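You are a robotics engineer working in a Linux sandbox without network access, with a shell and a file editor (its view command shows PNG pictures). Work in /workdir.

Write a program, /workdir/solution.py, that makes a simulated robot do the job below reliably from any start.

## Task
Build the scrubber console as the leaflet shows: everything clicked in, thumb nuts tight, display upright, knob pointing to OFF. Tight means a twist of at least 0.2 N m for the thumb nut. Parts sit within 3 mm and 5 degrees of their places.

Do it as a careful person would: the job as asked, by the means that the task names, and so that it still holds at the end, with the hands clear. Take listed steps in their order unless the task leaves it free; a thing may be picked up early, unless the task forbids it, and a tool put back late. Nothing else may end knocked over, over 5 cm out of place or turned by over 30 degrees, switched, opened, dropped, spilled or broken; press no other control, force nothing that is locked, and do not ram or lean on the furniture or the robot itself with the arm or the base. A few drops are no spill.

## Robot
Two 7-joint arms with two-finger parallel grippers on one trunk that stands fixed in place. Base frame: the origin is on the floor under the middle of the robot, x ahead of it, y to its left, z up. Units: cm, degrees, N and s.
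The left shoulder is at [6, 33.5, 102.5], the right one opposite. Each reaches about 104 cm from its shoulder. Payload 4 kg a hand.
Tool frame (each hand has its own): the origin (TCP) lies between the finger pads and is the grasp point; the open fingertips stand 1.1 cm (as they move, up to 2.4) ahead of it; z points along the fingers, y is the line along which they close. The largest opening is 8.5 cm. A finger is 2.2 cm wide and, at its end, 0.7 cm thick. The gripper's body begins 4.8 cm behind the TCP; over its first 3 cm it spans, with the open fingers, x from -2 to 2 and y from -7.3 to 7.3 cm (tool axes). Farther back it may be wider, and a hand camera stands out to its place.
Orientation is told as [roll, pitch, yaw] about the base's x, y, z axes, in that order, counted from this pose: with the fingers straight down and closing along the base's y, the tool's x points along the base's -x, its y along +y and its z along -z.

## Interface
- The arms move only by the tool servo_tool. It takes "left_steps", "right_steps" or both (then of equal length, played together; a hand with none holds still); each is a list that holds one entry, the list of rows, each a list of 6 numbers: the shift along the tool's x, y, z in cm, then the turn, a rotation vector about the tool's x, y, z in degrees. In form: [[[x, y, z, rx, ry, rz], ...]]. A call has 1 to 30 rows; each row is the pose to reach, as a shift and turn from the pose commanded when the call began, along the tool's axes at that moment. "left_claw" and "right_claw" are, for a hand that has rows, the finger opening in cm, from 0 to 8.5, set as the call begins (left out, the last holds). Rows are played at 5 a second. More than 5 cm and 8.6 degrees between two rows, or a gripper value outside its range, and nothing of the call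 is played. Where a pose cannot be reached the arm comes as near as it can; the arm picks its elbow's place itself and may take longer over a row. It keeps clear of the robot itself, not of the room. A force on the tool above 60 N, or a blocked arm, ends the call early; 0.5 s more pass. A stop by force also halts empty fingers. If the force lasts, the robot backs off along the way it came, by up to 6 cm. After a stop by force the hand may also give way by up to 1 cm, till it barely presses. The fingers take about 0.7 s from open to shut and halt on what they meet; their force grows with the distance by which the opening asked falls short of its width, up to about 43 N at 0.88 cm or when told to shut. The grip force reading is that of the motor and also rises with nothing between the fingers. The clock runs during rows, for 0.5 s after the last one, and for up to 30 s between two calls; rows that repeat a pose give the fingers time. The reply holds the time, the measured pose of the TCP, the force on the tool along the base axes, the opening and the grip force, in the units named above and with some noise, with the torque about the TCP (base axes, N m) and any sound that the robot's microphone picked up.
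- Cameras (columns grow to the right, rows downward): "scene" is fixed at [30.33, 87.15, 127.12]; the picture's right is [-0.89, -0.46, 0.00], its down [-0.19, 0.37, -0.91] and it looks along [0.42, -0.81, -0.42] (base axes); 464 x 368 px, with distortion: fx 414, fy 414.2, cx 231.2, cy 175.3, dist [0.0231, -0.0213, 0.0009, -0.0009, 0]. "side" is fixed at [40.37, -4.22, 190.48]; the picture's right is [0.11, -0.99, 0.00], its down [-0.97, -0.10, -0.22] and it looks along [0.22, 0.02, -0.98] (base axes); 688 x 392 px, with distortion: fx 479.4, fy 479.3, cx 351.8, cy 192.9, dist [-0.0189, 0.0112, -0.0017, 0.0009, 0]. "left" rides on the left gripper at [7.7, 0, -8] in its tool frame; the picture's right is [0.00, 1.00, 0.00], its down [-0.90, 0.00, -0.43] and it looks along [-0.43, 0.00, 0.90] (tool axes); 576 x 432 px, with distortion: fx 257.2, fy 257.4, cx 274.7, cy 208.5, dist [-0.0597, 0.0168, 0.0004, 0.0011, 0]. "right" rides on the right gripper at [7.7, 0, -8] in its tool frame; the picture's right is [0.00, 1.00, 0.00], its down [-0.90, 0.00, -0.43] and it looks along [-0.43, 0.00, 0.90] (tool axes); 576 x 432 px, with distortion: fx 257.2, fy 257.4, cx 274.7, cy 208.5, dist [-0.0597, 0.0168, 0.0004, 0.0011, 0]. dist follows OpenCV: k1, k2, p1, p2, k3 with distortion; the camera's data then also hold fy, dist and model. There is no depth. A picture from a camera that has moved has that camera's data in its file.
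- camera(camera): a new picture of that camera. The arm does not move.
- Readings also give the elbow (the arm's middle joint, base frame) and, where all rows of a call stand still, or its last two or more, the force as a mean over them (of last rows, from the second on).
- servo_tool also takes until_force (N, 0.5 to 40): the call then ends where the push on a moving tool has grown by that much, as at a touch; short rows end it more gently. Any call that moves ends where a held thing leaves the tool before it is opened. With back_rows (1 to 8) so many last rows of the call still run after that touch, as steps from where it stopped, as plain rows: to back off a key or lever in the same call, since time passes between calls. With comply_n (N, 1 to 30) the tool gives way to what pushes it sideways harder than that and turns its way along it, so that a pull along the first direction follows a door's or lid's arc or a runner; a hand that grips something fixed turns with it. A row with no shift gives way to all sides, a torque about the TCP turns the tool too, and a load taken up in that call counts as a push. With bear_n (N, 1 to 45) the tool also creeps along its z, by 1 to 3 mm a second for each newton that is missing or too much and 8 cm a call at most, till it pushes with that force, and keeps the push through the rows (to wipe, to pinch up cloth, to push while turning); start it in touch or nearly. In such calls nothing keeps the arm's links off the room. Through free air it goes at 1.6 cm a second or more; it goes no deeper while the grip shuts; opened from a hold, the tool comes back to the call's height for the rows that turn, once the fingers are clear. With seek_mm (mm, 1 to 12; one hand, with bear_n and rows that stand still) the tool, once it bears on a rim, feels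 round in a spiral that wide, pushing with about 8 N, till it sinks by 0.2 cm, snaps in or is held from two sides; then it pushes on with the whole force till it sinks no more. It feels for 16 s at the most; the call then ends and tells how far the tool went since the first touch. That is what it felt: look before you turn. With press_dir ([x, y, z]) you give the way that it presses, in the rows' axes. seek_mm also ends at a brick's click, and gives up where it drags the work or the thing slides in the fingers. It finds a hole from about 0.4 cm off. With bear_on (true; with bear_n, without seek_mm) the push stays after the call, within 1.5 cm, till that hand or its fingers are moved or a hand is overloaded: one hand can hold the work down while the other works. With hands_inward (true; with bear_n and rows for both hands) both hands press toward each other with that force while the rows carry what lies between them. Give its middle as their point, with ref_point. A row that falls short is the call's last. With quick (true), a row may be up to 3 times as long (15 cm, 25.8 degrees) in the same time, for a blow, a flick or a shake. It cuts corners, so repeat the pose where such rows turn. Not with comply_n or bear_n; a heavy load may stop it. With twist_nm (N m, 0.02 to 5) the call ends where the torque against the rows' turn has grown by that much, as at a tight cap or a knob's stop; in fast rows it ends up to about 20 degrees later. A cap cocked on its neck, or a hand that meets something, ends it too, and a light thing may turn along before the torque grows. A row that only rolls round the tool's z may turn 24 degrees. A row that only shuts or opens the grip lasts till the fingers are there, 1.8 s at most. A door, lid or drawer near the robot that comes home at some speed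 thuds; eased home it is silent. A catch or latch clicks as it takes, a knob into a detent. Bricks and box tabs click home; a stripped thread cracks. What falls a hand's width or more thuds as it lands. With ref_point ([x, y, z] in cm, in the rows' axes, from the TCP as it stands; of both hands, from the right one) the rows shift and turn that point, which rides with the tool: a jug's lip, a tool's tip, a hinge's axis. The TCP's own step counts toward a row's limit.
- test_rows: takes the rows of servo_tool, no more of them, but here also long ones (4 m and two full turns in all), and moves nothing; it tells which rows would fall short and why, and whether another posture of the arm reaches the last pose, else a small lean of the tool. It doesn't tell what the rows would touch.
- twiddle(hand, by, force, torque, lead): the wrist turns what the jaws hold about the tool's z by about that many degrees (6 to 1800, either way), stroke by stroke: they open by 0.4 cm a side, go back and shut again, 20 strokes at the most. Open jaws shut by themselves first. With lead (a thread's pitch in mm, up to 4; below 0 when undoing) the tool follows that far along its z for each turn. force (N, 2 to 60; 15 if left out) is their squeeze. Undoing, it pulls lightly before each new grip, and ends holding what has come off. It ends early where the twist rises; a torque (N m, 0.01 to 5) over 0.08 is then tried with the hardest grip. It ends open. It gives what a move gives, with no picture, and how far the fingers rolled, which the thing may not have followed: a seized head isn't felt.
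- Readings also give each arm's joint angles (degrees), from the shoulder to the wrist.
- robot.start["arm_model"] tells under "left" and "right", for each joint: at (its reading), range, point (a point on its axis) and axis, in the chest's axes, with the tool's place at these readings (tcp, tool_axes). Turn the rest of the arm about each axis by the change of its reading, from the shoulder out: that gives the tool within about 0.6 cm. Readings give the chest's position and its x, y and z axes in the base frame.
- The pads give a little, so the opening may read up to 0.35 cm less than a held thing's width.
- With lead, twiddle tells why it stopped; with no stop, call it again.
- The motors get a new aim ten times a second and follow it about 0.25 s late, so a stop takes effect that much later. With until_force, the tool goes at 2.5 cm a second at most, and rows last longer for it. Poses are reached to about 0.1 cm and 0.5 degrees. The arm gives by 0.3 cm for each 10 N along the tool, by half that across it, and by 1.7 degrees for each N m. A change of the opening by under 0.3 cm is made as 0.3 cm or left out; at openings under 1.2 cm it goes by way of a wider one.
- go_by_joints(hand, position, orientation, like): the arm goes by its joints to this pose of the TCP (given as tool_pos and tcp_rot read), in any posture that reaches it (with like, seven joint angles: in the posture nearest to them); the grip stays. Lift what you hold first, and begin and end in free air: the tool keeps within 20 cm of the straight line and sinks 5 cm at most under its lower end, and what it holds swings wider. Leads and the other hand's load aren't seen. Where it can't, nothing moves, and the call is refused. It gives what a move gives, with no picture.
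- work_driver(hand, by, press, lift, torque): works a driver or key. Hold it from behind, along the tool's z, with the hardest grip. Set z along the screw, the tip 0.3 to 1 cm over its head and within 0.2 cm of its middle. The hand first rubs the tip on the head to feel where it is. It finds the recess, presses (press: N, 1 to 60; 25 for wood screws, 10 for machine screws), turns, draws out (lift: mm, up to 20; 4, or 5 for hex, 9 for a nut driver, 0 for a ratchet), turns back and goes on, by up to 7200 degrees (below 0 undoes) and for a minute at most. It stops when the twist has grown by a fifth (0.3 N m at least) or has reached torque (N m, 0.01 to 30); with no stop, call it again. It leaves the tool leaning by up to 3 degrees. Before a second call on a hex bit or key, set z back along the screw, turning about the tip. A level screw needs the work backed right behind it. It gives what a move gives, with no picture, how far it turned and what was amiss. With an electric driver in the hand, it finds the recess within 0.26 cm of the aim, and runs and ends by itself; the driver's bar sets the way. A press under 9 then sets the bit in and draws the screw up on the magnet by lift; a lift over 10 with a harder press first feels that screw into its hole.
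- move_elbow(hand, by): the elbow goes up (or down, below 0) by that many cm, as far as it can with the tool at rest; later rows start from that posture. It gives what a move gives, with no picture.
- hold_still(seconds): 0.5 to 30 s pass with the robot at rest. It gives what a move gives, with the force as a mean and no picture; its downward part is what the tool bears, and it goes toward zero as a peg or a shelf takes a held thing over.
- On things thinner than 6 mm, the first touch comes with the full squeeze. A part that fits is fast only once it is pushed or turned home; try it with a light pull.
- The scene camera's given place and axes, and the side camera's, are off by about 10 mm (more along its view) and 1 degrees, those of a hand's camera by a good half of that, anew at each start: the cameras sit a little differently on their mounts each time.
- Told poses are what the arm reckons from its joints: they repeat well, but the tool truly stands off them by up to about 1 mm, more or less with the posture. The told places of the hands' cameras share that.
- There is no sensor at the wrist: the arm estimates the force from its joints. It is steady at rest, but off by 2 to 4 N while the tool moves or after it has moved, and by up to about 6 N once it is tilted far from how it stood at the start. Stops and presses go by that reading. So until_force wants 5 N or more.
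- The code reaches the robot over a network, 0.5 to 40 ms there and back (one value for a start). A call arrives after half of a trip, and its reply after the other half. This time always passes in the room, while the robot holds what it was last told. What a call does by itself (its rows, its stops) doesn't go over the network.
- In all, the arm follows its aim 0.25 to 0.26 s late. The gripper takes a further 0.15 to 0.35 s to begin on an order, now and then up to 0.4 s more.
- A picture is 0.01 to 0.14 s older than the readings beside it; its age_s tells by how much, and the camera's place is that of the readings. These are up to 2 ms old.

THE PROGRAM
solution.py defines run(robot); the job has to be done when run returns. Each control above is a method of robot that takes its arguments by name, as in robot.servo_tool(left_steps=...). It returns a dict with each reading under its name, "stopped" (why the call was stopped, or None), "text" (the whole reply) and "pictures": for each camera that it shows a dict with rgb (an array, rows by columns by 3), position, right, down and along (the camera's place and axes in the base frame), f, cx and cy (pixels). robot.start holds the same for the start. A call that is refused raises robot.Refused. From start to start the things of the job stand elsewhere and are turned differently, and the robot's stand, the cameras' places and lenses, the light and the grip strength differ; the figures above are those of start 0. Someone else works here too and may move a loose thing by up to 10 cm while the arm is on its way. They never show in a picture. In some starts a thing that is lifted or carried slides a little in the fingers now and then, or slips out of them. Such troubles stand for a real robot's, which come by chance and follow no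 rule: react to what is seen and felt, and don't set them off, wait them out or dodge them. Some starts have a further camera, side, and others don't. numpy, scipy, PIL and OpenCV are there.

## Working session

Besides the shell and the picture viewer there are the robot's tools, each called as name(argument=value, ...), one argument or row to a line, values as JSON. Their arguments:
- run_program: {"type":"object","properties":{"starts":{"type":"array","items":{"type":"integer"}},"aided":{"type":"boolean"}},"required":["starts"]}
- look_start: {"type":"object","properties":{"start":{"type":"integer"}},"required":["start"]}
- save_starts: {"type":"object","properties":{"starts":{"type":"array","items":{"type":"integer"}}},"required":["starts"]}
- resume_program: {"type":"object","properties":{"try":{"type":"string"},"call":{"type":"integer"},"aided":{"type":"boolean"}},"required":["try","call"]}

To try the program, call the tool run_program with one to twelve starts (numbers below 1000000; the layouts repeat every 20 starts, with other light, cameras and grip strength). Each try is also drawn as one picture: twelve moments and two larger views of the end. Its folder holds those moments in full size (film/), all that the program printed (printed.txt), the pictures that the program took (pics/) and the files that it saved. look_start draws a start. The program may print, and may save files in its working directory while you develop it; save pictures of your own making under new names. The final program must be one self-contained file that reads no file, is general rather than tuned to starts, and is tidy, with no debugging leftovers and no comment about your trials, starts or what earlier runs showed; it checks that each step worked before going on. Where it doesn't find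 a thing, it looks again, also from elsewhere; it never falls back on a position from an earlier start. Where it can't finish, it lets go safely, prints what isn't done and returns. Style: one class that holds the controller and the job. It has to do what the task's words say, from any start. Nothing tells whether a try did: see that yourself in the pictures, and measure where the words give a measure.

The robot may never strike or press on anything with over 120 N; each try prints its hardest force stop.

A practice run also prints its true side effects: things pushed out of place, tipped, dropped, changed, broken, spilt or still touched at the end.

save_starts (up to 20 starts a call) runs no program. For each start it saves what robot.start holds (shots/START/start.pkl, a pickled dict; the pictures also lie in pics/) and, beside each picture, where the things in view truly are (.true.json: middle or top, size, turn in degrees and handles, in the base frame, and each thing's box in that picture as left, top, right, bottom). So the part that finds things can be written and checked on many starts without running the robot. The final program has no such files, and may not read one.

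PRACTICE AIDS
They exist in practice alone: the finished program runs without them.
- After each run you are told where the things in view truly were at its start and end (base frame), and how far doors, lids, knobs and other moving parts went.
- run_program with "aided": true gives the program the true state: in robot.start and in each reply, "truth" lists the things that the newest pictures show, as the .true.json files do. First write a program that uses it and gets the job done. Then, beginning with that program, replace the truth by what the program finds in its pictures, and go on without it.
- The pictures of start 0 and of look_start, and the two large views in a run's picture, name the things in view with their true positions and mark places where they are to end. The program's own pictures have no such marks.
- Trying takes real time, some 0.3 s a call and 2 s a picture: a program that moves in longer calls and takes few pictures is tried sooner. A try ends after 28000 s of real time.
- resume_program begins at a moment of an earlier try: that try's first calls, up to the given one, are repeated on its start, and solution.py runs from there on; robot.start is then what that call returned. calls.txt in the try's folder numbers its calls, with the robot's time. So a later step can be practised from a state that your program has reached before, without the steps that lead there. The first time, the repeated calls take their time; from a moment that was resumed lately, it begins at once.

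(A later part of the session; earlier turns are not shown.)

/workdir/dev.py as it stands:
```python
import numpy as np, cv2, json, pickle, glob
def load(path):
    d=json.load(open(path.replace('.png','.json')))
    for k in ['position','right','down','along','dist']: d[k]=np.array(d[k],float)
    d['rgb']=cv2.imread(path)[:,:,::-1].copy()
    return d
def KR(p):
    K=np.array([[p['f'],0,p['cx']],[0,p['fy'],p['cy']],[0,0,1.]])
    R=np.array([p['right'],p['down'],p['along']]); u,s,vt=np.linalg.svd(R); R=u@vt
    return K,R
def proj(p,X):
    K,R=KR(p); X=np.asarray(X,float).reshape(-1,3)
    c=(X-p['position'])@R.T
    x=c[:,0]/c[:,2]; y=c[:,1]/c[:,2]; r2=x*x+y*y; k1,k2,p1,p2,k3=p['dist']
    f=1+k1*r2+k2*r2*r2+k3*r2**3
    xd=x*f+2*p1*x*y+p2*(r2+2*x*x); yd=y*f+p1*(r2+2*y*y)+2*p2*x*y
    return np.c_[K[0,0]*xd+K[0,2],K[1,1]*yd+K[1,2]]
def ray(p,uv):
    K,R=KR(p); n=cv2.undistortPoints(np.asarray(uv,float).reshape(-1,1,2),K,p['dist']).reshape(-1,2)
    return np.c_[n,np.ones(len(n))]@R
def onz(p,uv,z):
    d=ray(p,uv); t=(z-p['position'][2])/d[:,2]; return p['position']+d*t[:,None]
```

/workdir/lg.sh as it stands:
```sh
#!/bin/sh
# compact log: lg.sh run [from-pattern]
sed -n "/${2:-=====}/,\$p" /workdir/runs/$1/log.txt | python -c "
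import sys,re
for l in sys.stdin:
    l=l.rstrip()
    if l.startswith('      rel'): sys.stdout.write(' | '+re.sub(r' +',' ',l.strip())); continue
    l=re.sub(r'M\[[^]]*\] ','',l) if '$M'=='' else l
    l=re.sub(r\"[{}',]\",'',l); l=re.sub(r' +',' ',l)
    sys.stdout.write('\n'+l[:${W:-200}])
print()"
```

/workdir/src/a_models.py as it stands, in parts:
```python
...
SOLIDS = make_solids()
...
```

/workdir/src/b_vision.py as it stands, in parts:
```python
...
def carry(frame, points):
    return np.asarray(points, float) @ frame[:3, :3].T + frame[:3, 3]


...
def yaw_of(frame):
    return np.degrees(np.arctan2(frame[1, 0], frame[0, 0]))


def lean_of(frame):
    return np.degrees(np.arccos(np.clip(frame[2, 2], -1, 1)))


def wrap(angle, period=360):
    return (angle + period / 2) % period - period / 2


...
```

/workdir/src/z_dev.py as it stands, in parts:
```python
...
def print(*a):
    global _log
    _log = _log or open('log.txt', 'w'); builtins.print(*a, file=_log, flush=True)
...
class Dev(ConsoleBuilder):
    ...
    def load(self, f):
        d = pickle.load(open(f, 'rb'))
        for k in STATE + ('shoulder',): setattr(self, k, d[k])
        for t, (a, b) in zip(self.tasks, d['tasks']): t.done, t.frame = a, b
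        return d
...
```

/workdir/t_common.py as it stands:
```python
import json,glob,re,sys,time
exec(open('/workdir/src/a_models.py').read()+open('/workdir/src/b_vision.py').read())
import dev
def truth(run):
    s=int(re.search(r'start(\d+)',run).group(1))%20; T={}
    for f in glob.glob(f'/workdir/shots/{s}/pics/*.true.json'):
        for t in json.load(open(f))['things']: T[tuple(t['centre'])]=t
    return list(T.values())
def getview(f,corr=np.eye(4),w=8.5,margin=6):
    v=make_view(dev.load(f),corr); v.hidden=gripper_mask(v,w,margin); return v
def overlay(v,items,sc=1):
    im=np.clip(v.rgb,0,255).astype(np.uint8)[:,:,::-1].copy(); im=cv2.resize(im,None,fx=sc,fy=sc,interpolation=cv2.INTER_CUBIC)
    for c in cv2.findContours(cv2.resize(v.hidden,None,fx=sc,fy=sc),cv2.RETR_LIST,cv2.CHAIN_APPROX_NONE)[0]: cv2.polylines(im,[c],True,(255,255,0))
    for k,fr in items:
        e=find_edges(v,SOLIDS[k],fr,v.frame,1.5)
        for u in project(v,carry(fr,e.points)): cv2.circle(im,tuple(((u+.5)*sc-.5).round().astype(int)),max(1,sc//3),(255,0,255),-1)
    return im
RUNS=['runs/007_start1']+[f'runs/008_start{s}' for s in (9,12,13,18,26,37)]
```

run_program(
  starts=[2,3,4,5,6,7,8,10,11,14,15,16],
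  aided=true,
)

```text
start 2: the program ran to its end; ended at 591 s after 363 calls; force stops 0; side effects: none; picture: runs/023_start2/film.png
truly, at the start (base frame, cm): relay board middle [88.0, -31.3, 75.2], turned -65.0 degrees; console fascia middle [72.9, 35.6, 75.0], turned -91.0 degrees; plug-in relay middle [59.2, 14.0, 75.3], turned -102.0 degrees; plug-in relay middle [54.0, 8.3, 75.3], turned -91.0 degrees; cartridge fuse middle [54.7, 25.7, 75.2], turned -95.0 degrees; cartridge fuse middle [55.3, 30.3, 75.2], turned -64.0 degrees; cartridge fuse middle [55.4, 20.6, 75.2], turned -61.0 degrees; thumb nut middle [75.2, -24.6, 74.7], turned -92.0 degrees; thumb nut middle [65.2, -28.2, 74.7], turned -61.0 degrees; push button middle [54.7, -23.8, 75.2], turned -124.0 degrees; push button middle [63.0, -22.9, 75.2], turned -58.0 degrees; push button middle [60.9, -37.0, 75.2], turned -66.0 degrees; signal lens middle [55.9, -14.8, 75.3], turned -111.0 degrees; signal lens middle [63.4, -10.9, 75.3], turned -98.0 degrees; stop button middle [74.6, -39.6, 76.0], turned -70.0 degrees; hour display middle [60.3, 1.6, 75.0], turned -68.0 degrees
truly, at the end (base frame, cm): relay board middle [75.9, -0.1, 77.1], turned -90.0 degrees; console fascia middle [76.0, -0.1, 81.0], turned -90.0 degrees; plug-in relay middle [73.9, 5.3, 77.7], turned -90.0 degrees; plug-in relay middle [78.1, 5.3, 77.7], turned -91.0 degrees; cartridge fuse middle [79.0, -5.1, 77.6], turned -90.0 degrees; cartridge fuse middle [75.9, -5.1, 77.6], turned -90.0 degrees; cartridge fuse middle [72.8, -5.1, 77.6], turned -90.0 degrees; thumb nut middle [76.8, 11.2, 81.9], turned -71.0 degrees; thumb nut middle [76.7, -11.4, 81.9], turned -51.0 degrees; push button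 middle [71.5, 9.1, 80.6], turned -94.0 degrees; push button middle [71.5, 4.5, 80.6], turned -38.0 degrees; push button middle [71.5, -4.7, 80.6], turned -46.0 degrees; signal lens middle [81.4, 7.9, 80.7], turned -91.0 degrees; signal lens middle [81.4, -8.1, 80.7], turned -78.0 degrees; stop button middle [75.2, -0.1, 81.8], turned -39.0 degrees; hour display middle [81.0, -0.1, 80.6], turned -90.0 degrees

start 3: the program ran to its end; ended at 601 s after 364 calls; force stops 0; side effects: none; picture: runs/023_start3/film.png
truly, at the start (base frame, cm): relay board middle [82.8, -29.7, 75.2], turned -79.0 degrees; console fascia middle [80.9, 33.8, 75.0], turned -103.0 degrees; plug-in relay middle [60.2, 11.2, 75.3], turned -96.0 degrees; plug-in relay middle [62.0, 18.6, 75.3], turned -96.0 degrees; cartridge fuse middle [63.1, 30.7, 75.2], turned -99.0 degrees; cartridge fuse middle [65.5, 44.5, 75.2], turned -122.0 degrees; cartridge fuse middle [55.6, 27.0, 75.2], turned -55.0 degrees; thumb nut middle [65.7, -22.2, 74.7], turned -56.0 degrees; thumb nut middle [67.0, -29.9, 74.7], turned -68.0 degrees; push button middle [54.2, -21.8, 75.2], turned -68.0 degrees; push button middle [53.4, -14.6, 75.2], turned -84.0 degrees; push button middle [60.6, -35.6, 75.2], turned -121.0 degrees; signal lens middle [60.1, -17.0, 75.3], turned -64.0 degrees; signal lens middle [52.7, -2.8, 75.3], turned -87.0 degrees; stop button middle [70.4, -42.4, 76.0], turned -109.0 degrees; hour display middle [60.2, -0.3, 75.0], turned -92.0 degrees
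truly, at the end (base frame, cm): relay board middle [75.9, 0.0, 77.1], turned -90.0 degrees; console fascia middle [76.0, 0.1, 81.0], turned -90.0 degrees; plug-in relay middle [78.0, 5.4, 77.7], turned -90.0 degrees; plug-in relay middle [73.8, 5.4, 77.7], turned -90.0 degrees; cartridge fuse middle [79.0, -5.0, 77.6], turned -90.0 degrees; cartridge fuse middle [75.9, -5.0, 77.6], turned -90.0 degrees; cartridge fuse middle [72.8, -5.0, 77.6], turned -90.0 degrees; thumb nut middle [76.8, -11.3, 81.9], turned -45.0 degrees; thumb nut middle [76.8, 11.3, 81.9], turned -38.0 degrees; push button middle [71.5, 9.3, 80.6], turned -39.0 degrees; push button middle [71.5, 4.7, 80.6], turned -74.0 degrees; push button middle [71.5, -4.5, 80.6], turned -102.0 degrees; signal lens middle [81.4, 8.1, 80.7], turned -44.0 degrees; signal lens middle [81.4, -7.9, 80.7], turned -98.0 degrees; stop button middle [75.2, 0.1, 81.8], turned -70.0 degrees; hour display middle [81.0, 0.1, 80.6], turned -90.0 degrees

start 4: the program ran to its end; ended at 644 s after 407 calls; force stops 0; side effects: none; picture: runs/023_start4/film.png
truly, at the start (base frame, cm): relay board middle [84.0, -29.9, 75.2], turned -75.0 degrees; console fascia middle [75.3, 36.1, 75.0], turned -92.0 degrees; plug-in relay middle [59.0, 12.3, 75.3], turned -106.0 degrees; plug-in relay middle [57.9, 18.2, 75.3], turned -105.0 degrees; cartridge fuse middle [56.0, 27.4, 75.2], turned -103.0 degrees; cartridge fuse middle [55.4, 31.5, 75.2], turned -49.0 degrees; cartridge fuse middle [60.2, 30.8, 75.2], turned -93.0 degrees; thumb nut middle [66.0, -19.1, 74.7], turned -58.0 degrees; thumb nut middle [67.7, -27.8, 74.7], turned -82.0 degrees; push button middle [60.9, -30.8, 75.2],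 turned -96.0 degrees; push button middle [63.1, -25.0, 75.2], turned -92.0 degrees; push button middle [71.2, -33.6, 75.2], turned -100.0 degrees; signal lens middle [55.0, -15.5, 75.3], turned -117.0 degrees; signal lens middle [56.5, -4.4, 75.3], turned -89.0 degrees; stop button middle [68.5, -41.6, 76.0], turned -78.0 degrees; hour display middle [57.3, 3.4, 75.0], turned -58.0 degrees
truly, at the end (base frame, cm): relay board middle [75.9, -0.1, 77.1], turned -90.0 degrees; console fascia middle [75.9, -0.1, 81.0], turned -90.0 degrees; plug-in relay middle [73.8, 5.3, 77.7], turned -90.0 degrees; plug-in relay middle [78.0, 5.3, 77.7], turned -90.0 degrees; cartridge fuse middle [79.0, -5.1, 77.6], turned -90.0 degrees; cartridge fuse middle [72.8, -5.1, 77.6], turned -90.0 degrees; thumb nut middle [76.7, -11.4, 81.9], turned -45.0 degrees; thumb nut middle [76.8, 11.2, 81.9], turned -61.0 degrees; push button middle [71.4, 9.1, 80.6], turned -61.0 degrees; push button middle [71.4, 4.5, 80.6], turned -72.0 degrees; push button middle [71.4, -4.7, 80.6], turned -80.0 degrees; signal lens middle [81.3, 7.9, 80.7], turned -97.0 degrees; signal lens middle [81.3, -8.1, 80.7], turned -100.0 degrees; stop button middle [75.1, -0.1, 81.8], turned -38.0 degrees; hour display middle [80.9, -0.1, 80.6], turned -90.0 degrees; water knob middle [71.4, -9.3, 81.7], turned -90.0 degrees

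start 5: the program ran to its end; ended at 630 s after 392 calls; force stops 0; side effects: none; picture: runs/023_start5/film.png
truly, at the start (base frame, cm): relay board middle [82.1, -33.7, 75.2], turned -110.0 degrees; console fascia middle [76.9, 32.4, 75.0], turned -104.0 degrees; plug-in relay middle [60.7, 12.9, 75.3], turned -79.0 degrees; plug-in relay middle [55.6, 18.1, 75.3], turned -100.0 degrees; cartridge fuse middle [61.9, 34.6, 75.2], turned -100.0 degrees; cartridge fuse middle [62.9, 30.4, 75.2], turned -91.0 degrees; cartridge fuse middle [61.5, 24.7, 75.2], turned -122.0 degrees; thumb nut middle [69.3, -19.2, 74.7], turned -110.0 degrees; thumb nut middle [71.4, -25.2, 74.7], turned -80.0 degrees; push button middle [55.0, -25.7, 75.2], turned -86.0 degrees; push button middle [61.3, -26.2, 75.2], turned -58.0 degrees; push button middle [54.5, -33.8, 75.2], turned -123.0 degrees; signal lens middle [56.6, -16.2, 75.3], turned -85.0 degrees; signal lens middle [59.6, -7.7, 75.3], turned -114.0 degrees; stop button middle [69.2, -38.5, 76.0], turned -58.0 degrees; hour display middle [57.5, 1.2, 75.0], turned -95.0 degrees
truly, at the end (base frame, cm): relay board middle [75.9, -0.1, 77.1], turned -90.0 degrees; console fascia middle [75.9, 0.0, 81.0], turned -90.0 degrees; plug-in relay middle [78.0, 5.3, 77.7], turned -90.0 degrees; plug-in relay middle [73.8, 5.3, 77.7], turned -90.0 degrees; cartridge fuse middle [79.0, -5.1, 77.6], turned -90.0 degrees; cartridge fuse middle [75.9, -5.1, 77.6], turned -90.0 degrees; cartridge fuse middle [72.8, -5.1, 77.6], turned -90.0 degrees; thumb nut middle [76.8, 11.2, 81.9], turned -141.0 degrees; thumb nut middle [76.7, -11.3, 81.3], turned 4.0 degrees; push button middle [71.4, 9.2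, 80.6], turned -56.0 degrees; push button middle [71.4, 4.6, 80.6], turned -39.0 degrees; push button middle [71.4, -4.6, 80.6], turned -103.0 degrees; signal lens middle [81.3, 8.0, 80.7], turned -65.0 degrees; signal lens middle [81.3, -8.0, 80.7], turned -126.0 degrees; stop button middle [75.1, 0.0, 81.8], turned -28.0 degrees; hour display middle [80.9, 0.0, 80.6], turned -90.0 degrees

start 6: the program ran to its end; ended at 644 s after 404 calls; force stops 0; side effects: none; picture: runs/023_start6/film.png
truly, at the start (base frame, cm): relay board middle [82.1, -29.3, 75.2], turned -125.0 degrees; console fascia middle [73.1, 33.8, 75.0], turned -87.0 degrees; plug-in relay middle [57.8, 9.8, 75.3], turned -88.0 degrees; plug-in relay middle [56.1, 20.6, 75.3], turned -105.0 degrees; cartridge fuse middle [59.1, 32.4, 75.2], turned -69.0 degrees; cartridge fuse middle [58.4, 39.3, 75.2], turned -90.0 degrees; cartridge fuse middle [63.4, 16.0, 75.2], turned -82.0 degrees; thumb nut middle [65.7, -21.5, 74.7], turned -81.0 degrees; thumb nut middle [64.9, -31.0, 74.7], turned -96.0 degrees; push button middle [57.1, -30.8, 75.2], turned -76.0 degrees; push button middle [58.7, -25.1, 75.2], turned -87.0 degrees; push button middle [55.4, -37.5, 75.2], turned -88.0 degrees; signal lens middle [61.6, -17.0, 75.3], turned -91.0 degrees; signal lens middle [55.1, -4.1, 75.3], turned -94.0 degrees; stop button middle [66.3, -38.1, 76.0], turned -88.0 degrees; hour display middle [60.6, -1.9, 75.0], turned -82.0 degrees
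truly, at the end (base frame, cm): relay board middle [76.0, 0.0, 77.1], turned -90.0 degrees; console fascia middle [76.0, 0.1, 81.0], turned -90.0 degrees; plug-in relay middle [78.1, 5.4, 77.7], turned -90.0 degrees; cartridge fuse middle [79.1, -5.0, 77.6], turned -90.0 degrees; cartridge fuse middle [76.0, -5.0, 77.6], turned -89.0 degrees; cartridge fuse middle [72.9, -5.0, 77.6], turned -90.0 degrees; thumb nut middle [76.8, -11.3, 81.9], turned -71.0 degrees; thumb nut middle [76.8, 11.3, 81.9], turned -65.0 degrees; push button middle [71.5, 9.3, 80.6], turned -36.0 degrees; push button middle [71.5, 4.7, 80.6], turned -62.0 degrees; push button middle [71.5, -4.5, 80.6], turned -68.0 degrees; signal lens middle [81.4, 8.1, 80.7], turned -72.0 degrees; signal lens middle [81.4, -7.9, 80.7], turned -104.0 degrees; stop button middle [75.2, 0.1, 81.8], turned -58.0 degrees; hour display middle [81.0, 0.1, 80.6], turned -90.0 degrees; water knob middle [71.5, -9.1, 81.7], turned -90.0 degrees

start 7: the program ran to its end; ended at 825 s after 530 calls; force stops 0; side effects: none; picture: runs/023_start7/film.png
truly, at the start (base frame, cm): relay board middle [82.9, -29.4, 75.2], turned -102.0 degrees; console fascia middle [74.9, 33.1, 75.0], turned -86.0 degrees; plug-in relay middle [60.2, 10.3, 75.3], turned -97.0 degrees; plug-in relay middle [61.9, 20.7, 75.3], turned -95.0 degrees; cartridge fuse middle [62.1, 29.9, 75.2], turned -96.0 degrees; cartridge fuse middle [53.5, 35.6, 75.2], turned -81.0 degrees; cartridge fuse middle [55.3, 18.1, 75.2], turned -90.0 degrees; thumb nut middle [72.9, -27.5, 74.7], turned -87.0 degrees; thumb nut middle [67.4, -18.9, 74.7], turned -100.0 degrees; push button middle [66.2, -30.4, 75.2], turned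 -89.0 degrees; push button middle [60.8, -27.7, 75.2], turned -115.0 degrees; push button middle [63.6, -36.7, 75.2], turned -54.0 degrees; signal lens middle [55.6, -8.3, 75.3], turned -88.0 degrees; signal lens middle [61.8, -1.1, 75.3], turned -108.0 degrees; stop button middle [70.8, -40.1, 76.0], turned -118.0 degrees; hour display middle [56.4, 1.6, 75.0], turned -94.0 degrees
truly, at the end (base frame, cm): relay board middle [75.9, 0.0, 77.1], turned -90.0 degrees; console fascia middle [75.9, 0.0, 81.0], turned -90.0 degrees; plug-in relay middle [78.0, 5.4, 77.7], turned -90.0 degrees; plug-in relay middle [73.8, 5.4, 77.7], turned -90.0 degrees; cartridge fuse middle [79.0, -5.0, 77.6], turned -90.0 degrees; cartridge fuse middle [72.8, -5.0, 77.6], turned -90.0 degrees; thumb nut middle [76.8, 11.3, 81.9], turned -57.0 degrees; thumb nut middle [76.7, -11.3, 81.9], turned -150.0 degrees; push button middle [71.4, 9.2, 80.6], turned -49.0 degrees; push button middle [71.4, 4.6, 80.6], turned -95.0 degrees; push button middle [71.4, -4.6, 80.6], turned -35.0 degrees; signal lens middle [81.3, 8.0, 80.7], turned -68.0 degrees; signal lens middle [81.3, -8.0, 80.7], turned -119.0 degrees; stop button middle [75.1, 0.0, 81.8], turned -78.0 degrees; hour display middle [56.2, 1.4, 75.0], turned -96.0 degrees; water knob middle [71.4, -9.2, 81.7], turned -90.0 degrees

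start 8: the program ran to its end; ended at 600 s after 370 calls; force stops 0; side effects: none; picture: runs/023_start8/film.png
truly, at the start (base frame, cm): relay board middle [81.3, -31.8, 75.2], turned -104.0 degrees; console fascia middle [79.1, 34.5, 75.0], turned -71.0 degrees; plug-in relay middle [59.9, 13.4, 75.3], turned -85.0 degrees; plug-in relay middle [54.6, 14.7, 75.3], turned -86.0 degrees; cartridge fuse middle [59.9, 32.6, 75.2], turned -56.0 degrees; cartridge fuse middle [64.1, 29.2, 75.2], turned -106.0 degrees; cartridge fuse middle [64.2, 22.8, 75.2], turned -56.0 degrees; thumb nut middle [65.8, -19.9, 74.7], turned -98.0 degrees; thumb nut middle [65.5, -30.9, 74.7], turned -69.0 degrees; push button middle [54.8, -19.0, 75.2], turned -118.0 degrees; push button middle [60.3, -29.3, 75.2], turned -65.0 degrees; push button middle [58.6, -36.5, 75.2], turned -75.0 degrees; signal lens middle [70.2, -20.8, 75.3], turned -75.0 degrees; signal lens middle [57.0, -8.9, 75.3], turned -85.0 degrees; stop button middle [68.4, -39.8, 76.0], turned -63.0 degrees; hour display middle [59.8, 2.8, 75.0], turned -104.0 degrees
truly, at the end (base frame, cm): relay board middle [76.0, 0.0, 77.1], turned -90.0 degrees; console fascia middle [75.9, 0.0, 81.0], turned -90.0 degrees; plug-in relay middle [73.9, 5.4, 77.7], turned -90.0 degrees; plug-in relay middle [78.1, 5.4, 77.7], turned -90.0 degrees; cartridge fuse middle [79.0, -5.0, 77.6], turned -90.0 degrees; cartridge fuse middle [75.9, -5.0, 77.6], turned -90.0 degrees; cartridge fuse middle [72.8, -5.0, 77.6], turned -90.0 degrees; thumb nut middle [76.7, -11.3, 81.9], turned -88.0 degrees; thumb nut middle [76.8, 11.3, 81.9], turned -40.0 degrees; push button middle [71.5, 9.2, 80.6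], turned -99.0 degrees; push button middle [71.5, 4.6, 80.6], turned -35.0 degrees; push button middle [71.4, -4.6, 80.6], turned -55.0 degrees; signal lens middle [81.4, 8.0, 80.7], turned -55.0 degrees; signal lens middle [81.3, -8.0, 80.7], turned -103.0 degrees; stop button middle [75.1, 0.0, 81.8], turned -23.0 degrees; hour display middle [80.9, 0.0, 80.6], turned -90.0 degrees

start 10: the program ran to its end; ended at 367 s after 231 calls; force stops 0; side effects: none; picture: runs/023_start10/film.png
truly, at the start (base frame, cm): relay board middle [82.2, -34.4, 75.2], turned -73.0 degrees; console fascia middle [74.6, 34.8, 75.0], turned -81.0 degrees; plug-in relay middle [54.6, 8.2, 75.3], turned -86.0 degrees; plug-in relay middle [62.0, 10.8, 75.3], turned -113.0 degrees; cartridge fuse middle [54.6, 32.0, 75.2], turned -87.0 degrees; cartridge fuse middle [54.9, 39.1, 75.2], turned -123.0 degrees; cartridge fuse middle [58.0, 23.8, 75.2], turned -76.0 degrees; thumb nut middle [77.5, -20.2, 74.7], turned -67.0 degrees; thumb nut middle [65.8, -23.6, 74.7], turned -99.0 degrees; push button middle [55.3, -29.4, 75.2], turned -94.0 degrees; push button middle [59.9, -23.9, 75.2], turned -82.0 degrees; push button middle [58.3, -36.5, 75.2], turned -98.0 degrees; signal lens middle [58.9, -18.6, 75.3], turned -120.0 degrees; signal lens middle [59.1, -11.9, 75.3], turned -84.0 degrees; stop button middle [68.4, -36.8, 76.0], turned -97.0 degrees; hour display middle [60.1, -0.4, 75.0], turned -89.0 degrees
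truly, at the end (base frame, cm): relay board middle [75.9, 0.0, 77.1], turned -90.0 degrees; console fascia middle [74.0, 0.6, 82.1], turned -89.0 degrees; plug-in relay middle [78.0, 5.4, 77.7], turned -90.0 degrees; plug-in relay middle [73.8, 5.4, 77.7], turned -89.0 degrees; cartridge fuse middle [79.0, -5.0, 77.6], turned -90.0 degrees; cartridge fuse middle [75.9, -5.0, 77.6], turned -89.0 degrees; cartridge fuse middle [72.8, -5.0, 77.6], turned -89.0 degrees; thumb nut middle [77.5, -20.2, 74.7], turned -67.0 degrees; thumb nut middle [65.8, -23.6, 74.7], turned -99.0 degrees; push button middle [55.3, -29.4, 75.2], turned -94.0 degrees; push button middle [59.9, -23.9, 75.2], turned -82.0 degrees; push button middle [58.3, -36.5, 75.2], turned -98.0 degrees; signal lens middle [58.9, -18.6, 75.3], turned -120.0 degrees; signal lens middle [59.1, -11.9, 75.3], turned -84.0 degrees; stop button middle [68.4, -36.8, 76.0], turned -97.0 degrees; hour display middle [60.1, -0.4, 75.0], turned -89.0 degrees

start 11: the program ran to its end; ended at 596 s after 363 calls; force stops 0; side effects: none; picture: runs/023_start11/film.png
truly, at the start (base frame, cm): relay board middle [85.8, -29.0, 75.2], turned -81.0 degrees; console fascia middle [80.2, 35.8, 75.0], turned -111.0 degrees; plug-in relay middle [61.2, 8.8, 75.3], turned -106.0 degrees; plug-in relay middle [56.0, 14.1, 75.3], turned -71.0 degrees; cartridge fuse middle [56.3, 26.2, 75.2], turned -70.0 degrees; cartridge fuse middle [64.0, 33.9, 75.2], turned -80.0 degrees; cartridge fuse middle [64.4, 20.9, 75.2], turned -89.0 degrees; thumb nut middle [74.4, -22.3, 74.7], turned -67.0 degrees; thumb nut middle [69.8, -29.3, 74.7], turned -115.0 degrees; push button middle [53.7, -25.8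, 75.2], turned -89.0 degrees; push button middle [54.9, -17.3, 75.2], turned -52.0 degrees; push button middle [73.9, -41.5, 75.2], turned -55.0 degrees; signal lens middle [67.2, -22.3, 75.3], turned -74.0 degrees; signal lens middle [61.1, -17.4, 75.3], turned -60.0 degrees; stop button middle [74.7, -34.9, 76.0], turned -99.0 degrees; hour display middle [55.9, -3.2, 75.0], turned -93.0 degrees
truly, at the end (base frame, cm): relay board middle [76.0, -0.1, 77.1], turned -90.0 degrees; console fascia middle [76.0, -0.2, 81.0], turned -90.0 degrees; plug-in relay middle [73.9, 5.3, 77.7], turned -91.0 degrees; plug-in relay middle [78.1, 5.3, 77.7], turned -91.0 degrees; cartridge fuse middle [79.1, -5.1, 77.6], turned -90.0 degrees; cartridge fuse middle [76.0, -5.1, 77.6], turned -90.0 degrees; cartridge fuse middle [72.9, -5.1, 77.6], turned -91.0 degrees; thumb nut middle [76.7, -11.4, 81.9], turned -57.0 degrees; thumb nut middle [76.8, 11.2, 81.9], turned -85.0 degrees; push button middle [71.4, 9.0, 80.6], turned -59.0 degrees; push button middle [71.4, 4.4, 80.6], turned -42.0 degrees; push button middle [71.5, -4.8, 80.6], turned -25.0 degrees; signal lens middle [81.3, 7.9, 80.7], turned -53.0 degrees; signal lens middle [81.4, -8.1, 80.7], turned -60.0 degrees; stop button middle [75.2, -0.2, 81.8], turned -69.0 degrees; hour display middle [81.0, -0.1, 80.6], turned -90.0 degrees

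start 14: the program ran to its end; ended at 365 s after 226 calls; force stops 0; side effects: none; picture: runs/023_start14/film.png
truly, at the start (base frame, cm): relay board middle [83.2, -27.2, 75.2], turned -71.0 degrees; console fascia middle [87.2, 33.1, 75.0], turned -105.0 degrees; plug-in relay middle [56.3, 12.6, 75.3], turned -58.0 degrees; plug-in relay middle [61.8, 11.0, 75.3], turned -74.0 degrees; cartridge fuse middle [69.8, 28.6, 75.2], turned -68.0 degrees; cartridge fuse middle [59.4, 37.4, 75.2], turned -63.0 degrees; cartridge fuse middle [55.7, 25.9, 75.2], turned -86.0 degrees; thumb nut middle [69.0, -26.0, 74.7], turned -79.0 degrees; thumb nut middle [66.8, -21.1, 74.7], turned -97.0 degrees; push button middle [54.2, -31.6, 75.2], turned -95.0 degrees; push button middle [56.7, -23.6, 75.2], turned -106.0 degrees; push button middle [69.3, -44.7, 75.2], turned -107.0 degrees; signal lens middle [71.2, -18.4, 75.3], turned -103.0 degrees; signal lens middle [57.3, -9.2, 75.3], turned -69.0 degrees; stop button middle [66.8, -33.2, 76.0], turned -111.0 degrees; hour display middle [57.2, 2.7, 75.0], turned -106.0 degrees
truly, at the end (base frame, cm): relay board middle [75.9, -0.1, 77.1], turned -90.0 degrees; console fascia middle [77.5, 11.1, 81.0], turned -93.0 degrees; plug-in relay middle [78.0, 5.3, 77.7], turned -90.0 degrees; plug-in relay middle [73.8, 5.3, 77.7], turned -90.0 degrees; cartridge fuse middle [79.0, -5.1, 77.6], turned -91.0 degrees; cartridge fuse middle [75.9, -5.1, 77.6], turned -90.0 degrees; cartridge fuse middle [72.8, -5.1, 77.6], turned -90.0 degrees; thumb nut middle [69.0, -26.0, 74.7], turned -79.0 degrees; thumb nut middle [66.8, -21.1, 74.7], turned -97.0 degrees; push button middle [54.2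, -31.6, 75.2], turned -95.0 degrees; push button middle [56.7, -23.6, 75.2], turned -106.0 degrees; push button middle [69.3, -44.7, 75.2], turned -107.0 degrees; signal lens middle [71.2, -18.4, 75.3], turned -103.0 degrees; signal lens middle [57.3, -9.2, 75.3], turned -69.0 degrees; stop button middle [66.8, -33.2, 76.0], turned -111.0 degrees; hour display middle [57.2, 2.7, 75.0], turned -106.0 degrees

start 15: the program crashed; ended at 48 s after 33 calls; force stops 0; side effects: none; picture: runs/023_start15/film.png
truly, at the start (base frame, cm): relay board middle [91.3, -30.8, 75.2], turned -68.0 degrees; console fascia middle [83.1, 33.2, 75.0], turned -93.0 degrees; plug-in relay middle [70.6, 22.5, 75.3], turned -77.0 degrees; plug-in relay middle [55.6, 18.1, 75.3], turned -117.0 degrees; cartridge fuse middle [70.1, 35.6, 75.2], turned -90.0 degrees; cartridge fuse middle [71.0, 43.3, 75.2], turned -57.0 degrees; cartridge fuse middle [61.2, 17.5, 75.2], turned -124.0 degrees; thumb nut middle [75.0, -20.5, 74.7], turned -115.0 degrees; thumb nut middle [76.9, -34.4, 74.7], turned -94.0 degrees; push button middle [66.1, -23.6, 75.2], turned -91.0 degrees; push button middle [72.2, -28.3, 75.2], turned -129.0 degrees; push button middle [56.2, -33.7, 75.2], turned -86.0 degrees; signal lens middle [67.1, -19.0, 75.3], turned -81.0 degrees; signal lens middle [60.4, -16.3, 75.3], turned -100.0 degrees; stop button middle [66.4, -35.7, 76.0], turned -119.0 degrees; hour display middle [58.6, -1.3, 75.0], turned -90.0 degrees
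truly, at the end (base frame, cm): relay board middle [91.3, -30.8, 75.2], turned -68.0 degrees; console fascia middle [83.1, 33.2, 75.0], turned -93.0 degrees; plug-in relay middle [70.6, 22.5, 75.3], turned -77.0 degrees; plug-in relay middle [55.6, 18.1, 75.3], turned -117.0 degrees; cartridge fuse middle [70.1, 35.6, 75.2], turned -90.0 degrees; cartridge fuse middle [71.0, 43.3, 75.2], turned -57.0 degrees; cartridge fuse middle [61.2, 17.5, 75.2], turned -124.0 degrees; thumb nut middle [75.0, -20.5, 74.7], turned -115.0 degrees; thumb nut middle [76.9, -34.4, 74.7], turned -94.0 degrees; push button middle [66.1, -23.6, 75.2], turned -91.0 degrees; push button middle [72.2, -28.3, 75.2], turned -129.0 degrees; push button middle [56.2, -33.7, 75.2], turned -86.0 degrees; signal lens middle [67.1, -19.0, 75.3], turned -81.0 degrees; signal lens middle [60.4, -16.3, 75.3], turned -100.0 degrees; stop button middle [66.4, -35.7, 76.0], turned -119.0 degrees; hour display middle [58.6, -1.3, 75.0], turned -90.0 degrees
Traceback (most recent call last):
  File "solution.py", line 1162, in run
    b.prepare(); b.save()
    ~~~~~~~~~^^
  File "solution.py", line 1058, in prepare
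    self.find_bearings(hand)
    ~~~~~~~~~~~~~~~~~~^^^^^^
  File "solution.py", line 726, in find_bearings
    raise Setback('the housing is not found')
<run_path>.Setback: the housing is not found

start 16: the program ran to its end; ended at 616 s after 377 calls; force stops 0; side effects: none; picture: runs/023_start16/film.png
truly, at the start (base frame, cm): relay board middle [80.3, -30.0, 75.2], turned -85.0 degrees; console fascia middle [77.5, 34.8, 75.0], turned -80.0 degrees; plug-in relay middle [60.1, 8.6, 75.3], turned -89.0 degrees; plug-in relay middle [61.9, 17.6, 75.3], turned -110.0 degrees; cartridge fuse middle [64.1, 29.1, 75.2], turned -78.0 degrees; cartridge fuse middle [58.6, 34.7, 75.2], turned -109.0 degrees; cartridge fuse middle [54.0, 23.3, 75.2], turned -81.0 degrees; thumb nut middle [69.3, -23.1, 74.7], turned -108.0 degrees; thumb nut middle [70.5, -30.3, 74.7], turned -78.0 degrees; push button middle [57.9, -31.7, 75.2], turned -69.0 degrees; push button middle [59.9, -22.7, 75.2], turned -102.0 degrees; push button middle [70.3, -37.2, 75.2], turned -82.0 degrees; signal lens middle [62.8, -15.9, 75.3], turned -118.0 degrees; signal lens middle [57.2, -16.0, 75.3], turned -92.0 degrees; stop button middle [81.4, -43.7, 76.0], turned -98.0 degrees; hour display middle [55.7, -1.0, 75.0], turned -69.0 degrees
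truly, at the end (base frame, cm): relay board middle [75.9, -0.1, 77.1], turned -90.0 degrees; console fascia middle [76.0, -0.1, 81.0], turned -90.0 degrees; plug-in relay middle [73.8, 5.3, 77.7], turned -90.0 degrees; plug-in relay middle [78.0, 5.3, 77.7], turned -90.0 degrees; cartridge fuse middle [76.0, -5.1, 77.6], turned -90.0 degrees; thumb nut middle [76.7, -11.4, 81.9], turned -99.0 degrees; thumb nut middle [76.8, 11.2, 81.9], turned -47.0 degrees; push button middle [71.5, 9.1, 80.6], turned -29.0 degrees; push button middle [71.5, 4.5, 80.6], turned -83.0 degrees; push button middle [71.5, -4.7, 80.6], turned -61.0 degrees; signal lens middle [81.4, 7.9, 80.7], turned -128.0 degrees; signal lens middle [81.4, -8.1, 80.7], turned -95.0 degrees; stop button middle [75.2, -0.1, 81.8], turned -58.0 degrees; hour display middle [81.0, -0.1, 80.6], turned -90.0 degrees; water knob middle [71.5, -9.3, 81.7], turned -90.0 degrees; console housing middle [76.0, -0.1, 78.1], turned -90.0 degrees
```

```bash
cd /workdir; for d in runs/023_*; do echo "## $d"; tail -3 $d/printed.txt; grep -e '^The ' -e LOST -e FAILED -e 'Not put' $d/log.txt | cut -c1-150; done
```

```text
## runs/023_start10
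The fascia: it has left the fingers.
LOST fascia from [74.43 34.78 73.97] at [76.03  0.03 84.59]
The fascia: it is not found.
The fascia: it is not found.
The fascia: it is not found.
The fascia: it is not found.
FAILED fascia
## runs/023_start11
## runs/023_start14
The fascia: it has left the fingers.
LOST fascia from [87.3  33.12 74.02] at [77.56  5.19 87.93]
The fascia: it is not found.
The fascia: it is not found.
The fascia: it is not found.
The fascia: it is not found.
FAILED fascia
## runs/023_start15
  File "solution.py", line 726, in find_bearings
    raise Setback('the housing is not found')
<run_path>.Setback: the housing is not found
## runs/023_start16
The purple lens: the fingers did not get hold of it.
## runs/023_start2
## runs/023_start3
## runs/023_start4
The nut: it does not go into its seat.
The nut: the fingers did not get hold of it.
## runs/023_start5
The nut: it has left the fingers.
LOST nut from [ 71.32 -25.19  74.  ] at [ 74.05 -18.13  87.63]
## runs/023_start6
The relay: it does not go into its seat.
## runs/023_start7
The board: it has left the fingers.
LOST board from [ 82.95 -29.42  74.  ] at [ 82.09 -26.82  88.16]
The display: it does not go into its seat.
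The display: it does not go into its seat.
The display: it does not go into its seat.
The display: it does not go into its seat.
The display: it does not go into its seat.
FAILED display
## runs/023_start8
The purple lens: the fingers did not get hold of it.
```

```bash
cd /workdir
./lg.sh 023_start5 | grep -e LOST -e TRUE -e 'close nut' -e 'sight nut' -e 'left the tool' | cut -c1-200
echo; ./lg.sh 023_start7 | grep -e LOST -e TRUE -e 'left the tool' | cut -c1-200; echo;  ./lg.sh 023_start10 | grep -B4 -A4 LOST | cut -c1-200;  echo;  ./lg.sh 023_start14 | grep -B4 -A7 LOST | cut -c1-200
```

```text
close nut [ 69.2 -19.32 74. ] yaw -90.0 lean 0.0 true [([69.3 -19.2 74.7] -110.0 0)]
sight nut mid [76.89 11.2 83.8 ] yaw -119.9 lean 0.1 moved [ 0.08 -0.04 -0.01] share 0.49 true [([76.9 11.3 83.8] -140.0 1)] seat off [-0.1 -0.07 0.04]
sight nut mid [76.68 11.13 82.73] yaw -119.9 lean 0.0 moved [ 0.01 0.02 -0. ] share 0.53 true [([76.7 11.2 82.8] -140.0 1)] seat off [-0.09 -0.04 0.05]
close nut [ 71.32 -25.19 74. ] yaw -90.0 lean 0.0 true [([71.4 -25.2 74.7] -80.0 0)]
 #199 317.6 r 10r -> [74.05 -18.13 87.63] F[-0.8 1.0 -0.7] w0.0 [heard: thud stopped in row 6 : the held thing left the tool]
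LOST nut from [ 71.32 -25.19 74. ] at [ 74.05 -18.13 87.63]
 TRUE [([76.8 11.2 81.9] -140.0 0) ([70.8 -34.5 74.7] 54.0 180)]
 TRUE [([76.8 11.2 81.9] -140.0 0) ([70.8 -34.5 74.7] 54.0 180)]
 TRUE [([76.8 11.2 81.9] -140.0 0) ([70.8 -34.5 74.7] 54.0 180)]
close nut [ 70.76 -34.47 74. ] yaw -90.0 lean 0.0 true [([70.8 -34.5 74.7] 54.0 180)]
sight nut mid [ 76.73 -11.44 83.77] yaw -139.7 lean 0.2 moved [-0.02 -0.06 0. ] share 0.41 true [([76.7 -11.4 83.8] 4.0 180)] seat off [-0.07 -0.06 0.09]
sight nut mid [ 76.73 -11.45 82.77] yaw -139.7 lean 0.2 moved [0.02 0. 0. ] share 0.35 true [([76.7 -11.4 82.8] 4.0 180)] seat off [-0.05 -0.04 0.09]

 #41 79.3 r 14r -> [82.09 -26.82 88.16] F[0.2 -1.6 -0.9] w0.0 [stopped in row 4 : the held thing left the tool]
LOST board from [ 82.95 -29.42 74. ] at [ 82.09 -26.82 88.16]
 TRUE [([83.3 -29.3 75.2] -102.0 0)]
 TRUE [([83.3 -29.3 75.2] -102.0 0)]
 TRUE [([83.3 -29.3 75.2] -102.0 0)]

 #167 266.5 l 16r until_force: 6 -> [76.03 0.03 84.59] F[0.3 -1.9 0.7] w2.11 [stopped in row 4 : the held thing left the tool]
The fascia: it has left the fingers.
 #168 268.3 l 1r claw: 5.2 -> [76.01 -0.02 84.58] F[0.4 -1.9 1.1] w5.25
 #169 269.8 l 5r -> [75.96 0.01 88.59] F[0.2 -0.9 1.9] w5.25
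LOST fascia from [74.43 34.78 73.97] at [76.03 0.03 84.59]
 #170 272.4 l 7r claw: 8.5 -> [72.52 -0.0 89.48] F[-1.8 -2.0 1.5] w8.51
 TRUE [([74.0 0.6 82.1] -89.0 10)]
 #172 274.1 l 6r claw: 8.5 -> [71.67 0.89 88.51] F[-0.9 -1.7 1.8] w8.51
 TRUE [([74.0 0.6 82.1] -89.0 10)]

 #162 260.0 l 14r -> [77.56 5.19 87.93] F[-0.4 4.0 -2.6] w0.0 [stopped in row 10 : the held thing left the tool]
The fascia: it has left the fingers.
 #163 261.5 l 1r claw: 5.2 -> [77.51 5.2 87.89] F[2.2 1.1 -1.1] w5.16
 #164 263.2 l 6r -> [77.49 5.22 91.97] F[3.1 0.9 -3.4] w5.16
LOST fascia from [87.3 33.12 74.02] at [77.56 5.19 87.93]
 #165 265.6 l 6r claw: 8.5 -> [74.03 5.22 89.45] F[1.8 2.7 -1.8] w8.52
 TRUE [([77.5 11.1 81.0] -93.0 0)]
 #167 267.3 l 6r claw: 8.5 -> [71.64 0.88 88.43] F[2.0 2.1 -2.1] w8.52
 TRUE [([77.5 11.1 81.0] -93.0 0)]
 #169 269.5 l 8r claw: 8.5 -> [56.49 5.05 93.48] F[2.1 3.2 -1.8] w8.52
 TRUE [([77.5 11.1 81.0] -93.0 0)]
 #171 271.3 l 6r claw: 8.5 -> [52.46 11.94 93.42] F[0.4 2.0 -1.0] w8.52
```

```bash
cd /workdir && cat > t_sl.py <<'E'
import glob,pickle,sys,numpy as np
exec(open('/workdir/t_common.py').read())
np.set_printoptions(suppress=True,precision=2)
for f in sorted(glob.glob(sys.argv[1]+'/sight_*.pkl')):
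    d=pickle.load(open(f,'rb'))
    if not d['true']: continue
    sh=SOLIDS[d['kind']]; P=d['tool']@d['hold']; mid=carry(P,(0,0,sh.size[2]/2))
    c,yaw,tilt=d['true'][0]; e=np.array(c)-mid
    dy=wrap(yaw-yaw_of(P)) if sh.symmetry else 0
    if np.linalg.norm(e)>0.25 or abs(tilt-lean_of(P))>1.5 or abs(dy)>2.5:
        print(f[9:],d['kind'],'err(tool)',d['tool'][:3,:3].T@e,'base',e,'dyaw %.1f'%dy,'tilt',tilt,'w',d['width'])
E
python t_sl.py 'runs/023_*'
```

```text
start10/sight_086.pkl relay err(tool) [0.25 0.03 0.08] base [ 0.26 -0.02  0.01] dyaw -0.3 tilt 0 w 2.8
start10/sight_163.pkl fascia err(tool) [-0.42 -0.22  0.18] base [-0.26  0.32 -0.28] dyaw 1.8 tilt 2 w 3.97
start10/sight_165.pkl fascia err(tool) [-0.43 -0.26  0.21] base [-0.24  0.36 -0.32] dyaw 2.7 tilt 2 w 3.92
start16/sight_162.pkl fascia err(tool) [-0.03 -0.33 -0.22] base [0.03 0.34 0.2 ] dyaw 0.2 tilt 0 w 4.12
start2/sight_163.pkl fascia err(tool) [ 0.07 -0.17 -0.18] base [0.05 0.17 0.19] dyaw 0.6 tilt 0 w 4.16
start4/sight_142.pkl green fuse err(tool) [-0.16  0.06  0.31] base [-0.   -0.06 -0.35] dyaw 0.1 tilt 0 w 2.2
start4/sight_144.pkl green fuse err(tool) [-0.21  0.2   0.24] base [-0.08 -0.2  -0.31] dyaw 0.3 tilt 0 w 2.2
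start4/sight_186.pkl nut err(tool) [-0.23  0.06  0.2 ] base [-0.07 -0.11 -0.28] dyaw 0.0 tilt 0 w 2.7
start4/sight_188.pkl nut err(tool) [-0.33  0.08  0.15] base [-0.15 -0.17 -0.29] dyaw 0.0 tilt 0 w 2.7
start4/sight_196.pkl nut err(tool) [-0.37  0.13  0.12] base [-0.17 -0.25 -0.28] dyaw 0.0 tilt 1 w 2.7
start4/sight_198.pkl nut err(tool) [-0.34  0.13  0.2 ] base [-0.12 -0.21 -0.34] dyaw 0.0 tilt 1 w 2.7
start4/sight_363.pkl green button err(tool) [-0.23  0.07  0.07] base [-0.1  -0.18 -0.15] dyaw 0.0 tilt 0 w 2.85
start5/sight_229.pkl nut err(tool) [-0.05 -0.   -0.04] base [-0.06 -0.02  0.03] dyaw 0.0 tilt 180 w 2.69
start5/sight_231.pkl nut err(tool) [ 0.01 -0.05 -0.03] base [-0.01  0.05  0.03] dyaw 0.0 tilt 180 w 2.69
start5/sight_245.pkl purple lens err(tool) [-0.07  0.11  0.23] base [ 0.05 -0.1  -0.23] dyaw 0.0 tilt 0 w 2.03
start6/sight_092.pkl relay err(tool) [-0.3   0.05 -0.08] base [-0.31 -0.06 -0.03] dyaw -0.2 tilt 0 w 2.81
start6/sight_094.pkl relay err(tool) [-0.33  0.09 -0.11] base [-0.35 -0.1  -0.01] dyaw -0.1 tilt 0 w 2.81
start6/sight_192.pkl fascia err(tool) [-0.04 -0.23 -0.19] base [-0.    0.25  0.17] dyaw 0.0 tilt 0 w 4.16
start7/sight_191.pkl fascia err(tool) [ 0.05 -0.28 -0.2 ] base [0.09 0.26 0.21] dyaw -0.1 tilt 0 w 4.16
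start7/sight_417.pkl display err(tool) [-0.29  0.01  0.25] base [ 0.05  0.06 -0.37] dyaw -0.0 tilt 10 w 3.4
start7/sight_419.pkl display err(tool) [-0.41  0.07  0.21] base [ 0.    0.18 -0.43] dyaw -0.0 tilt 10 w 3.4
start7/sight_428.pkl display err(tool) [-0.61 -0.    0.1 ] base [ 0.09  0.4  -0.46] dyaw 1.0 tilt 11 w 3.4
start7/sight_430.pkl display err(tool) [-0.44  0.04  0.15] base [ 0.04  0.24 -0.4 ] dyaw -0.1 tilt 11 w 3.4
start8/sight_164.pkl fascia err(tool) [ 0.02 -0.34 -0.2 ] base [0.08 0.34 0.2 ] dyaw 0.1 tilt 0 w 4.11
```

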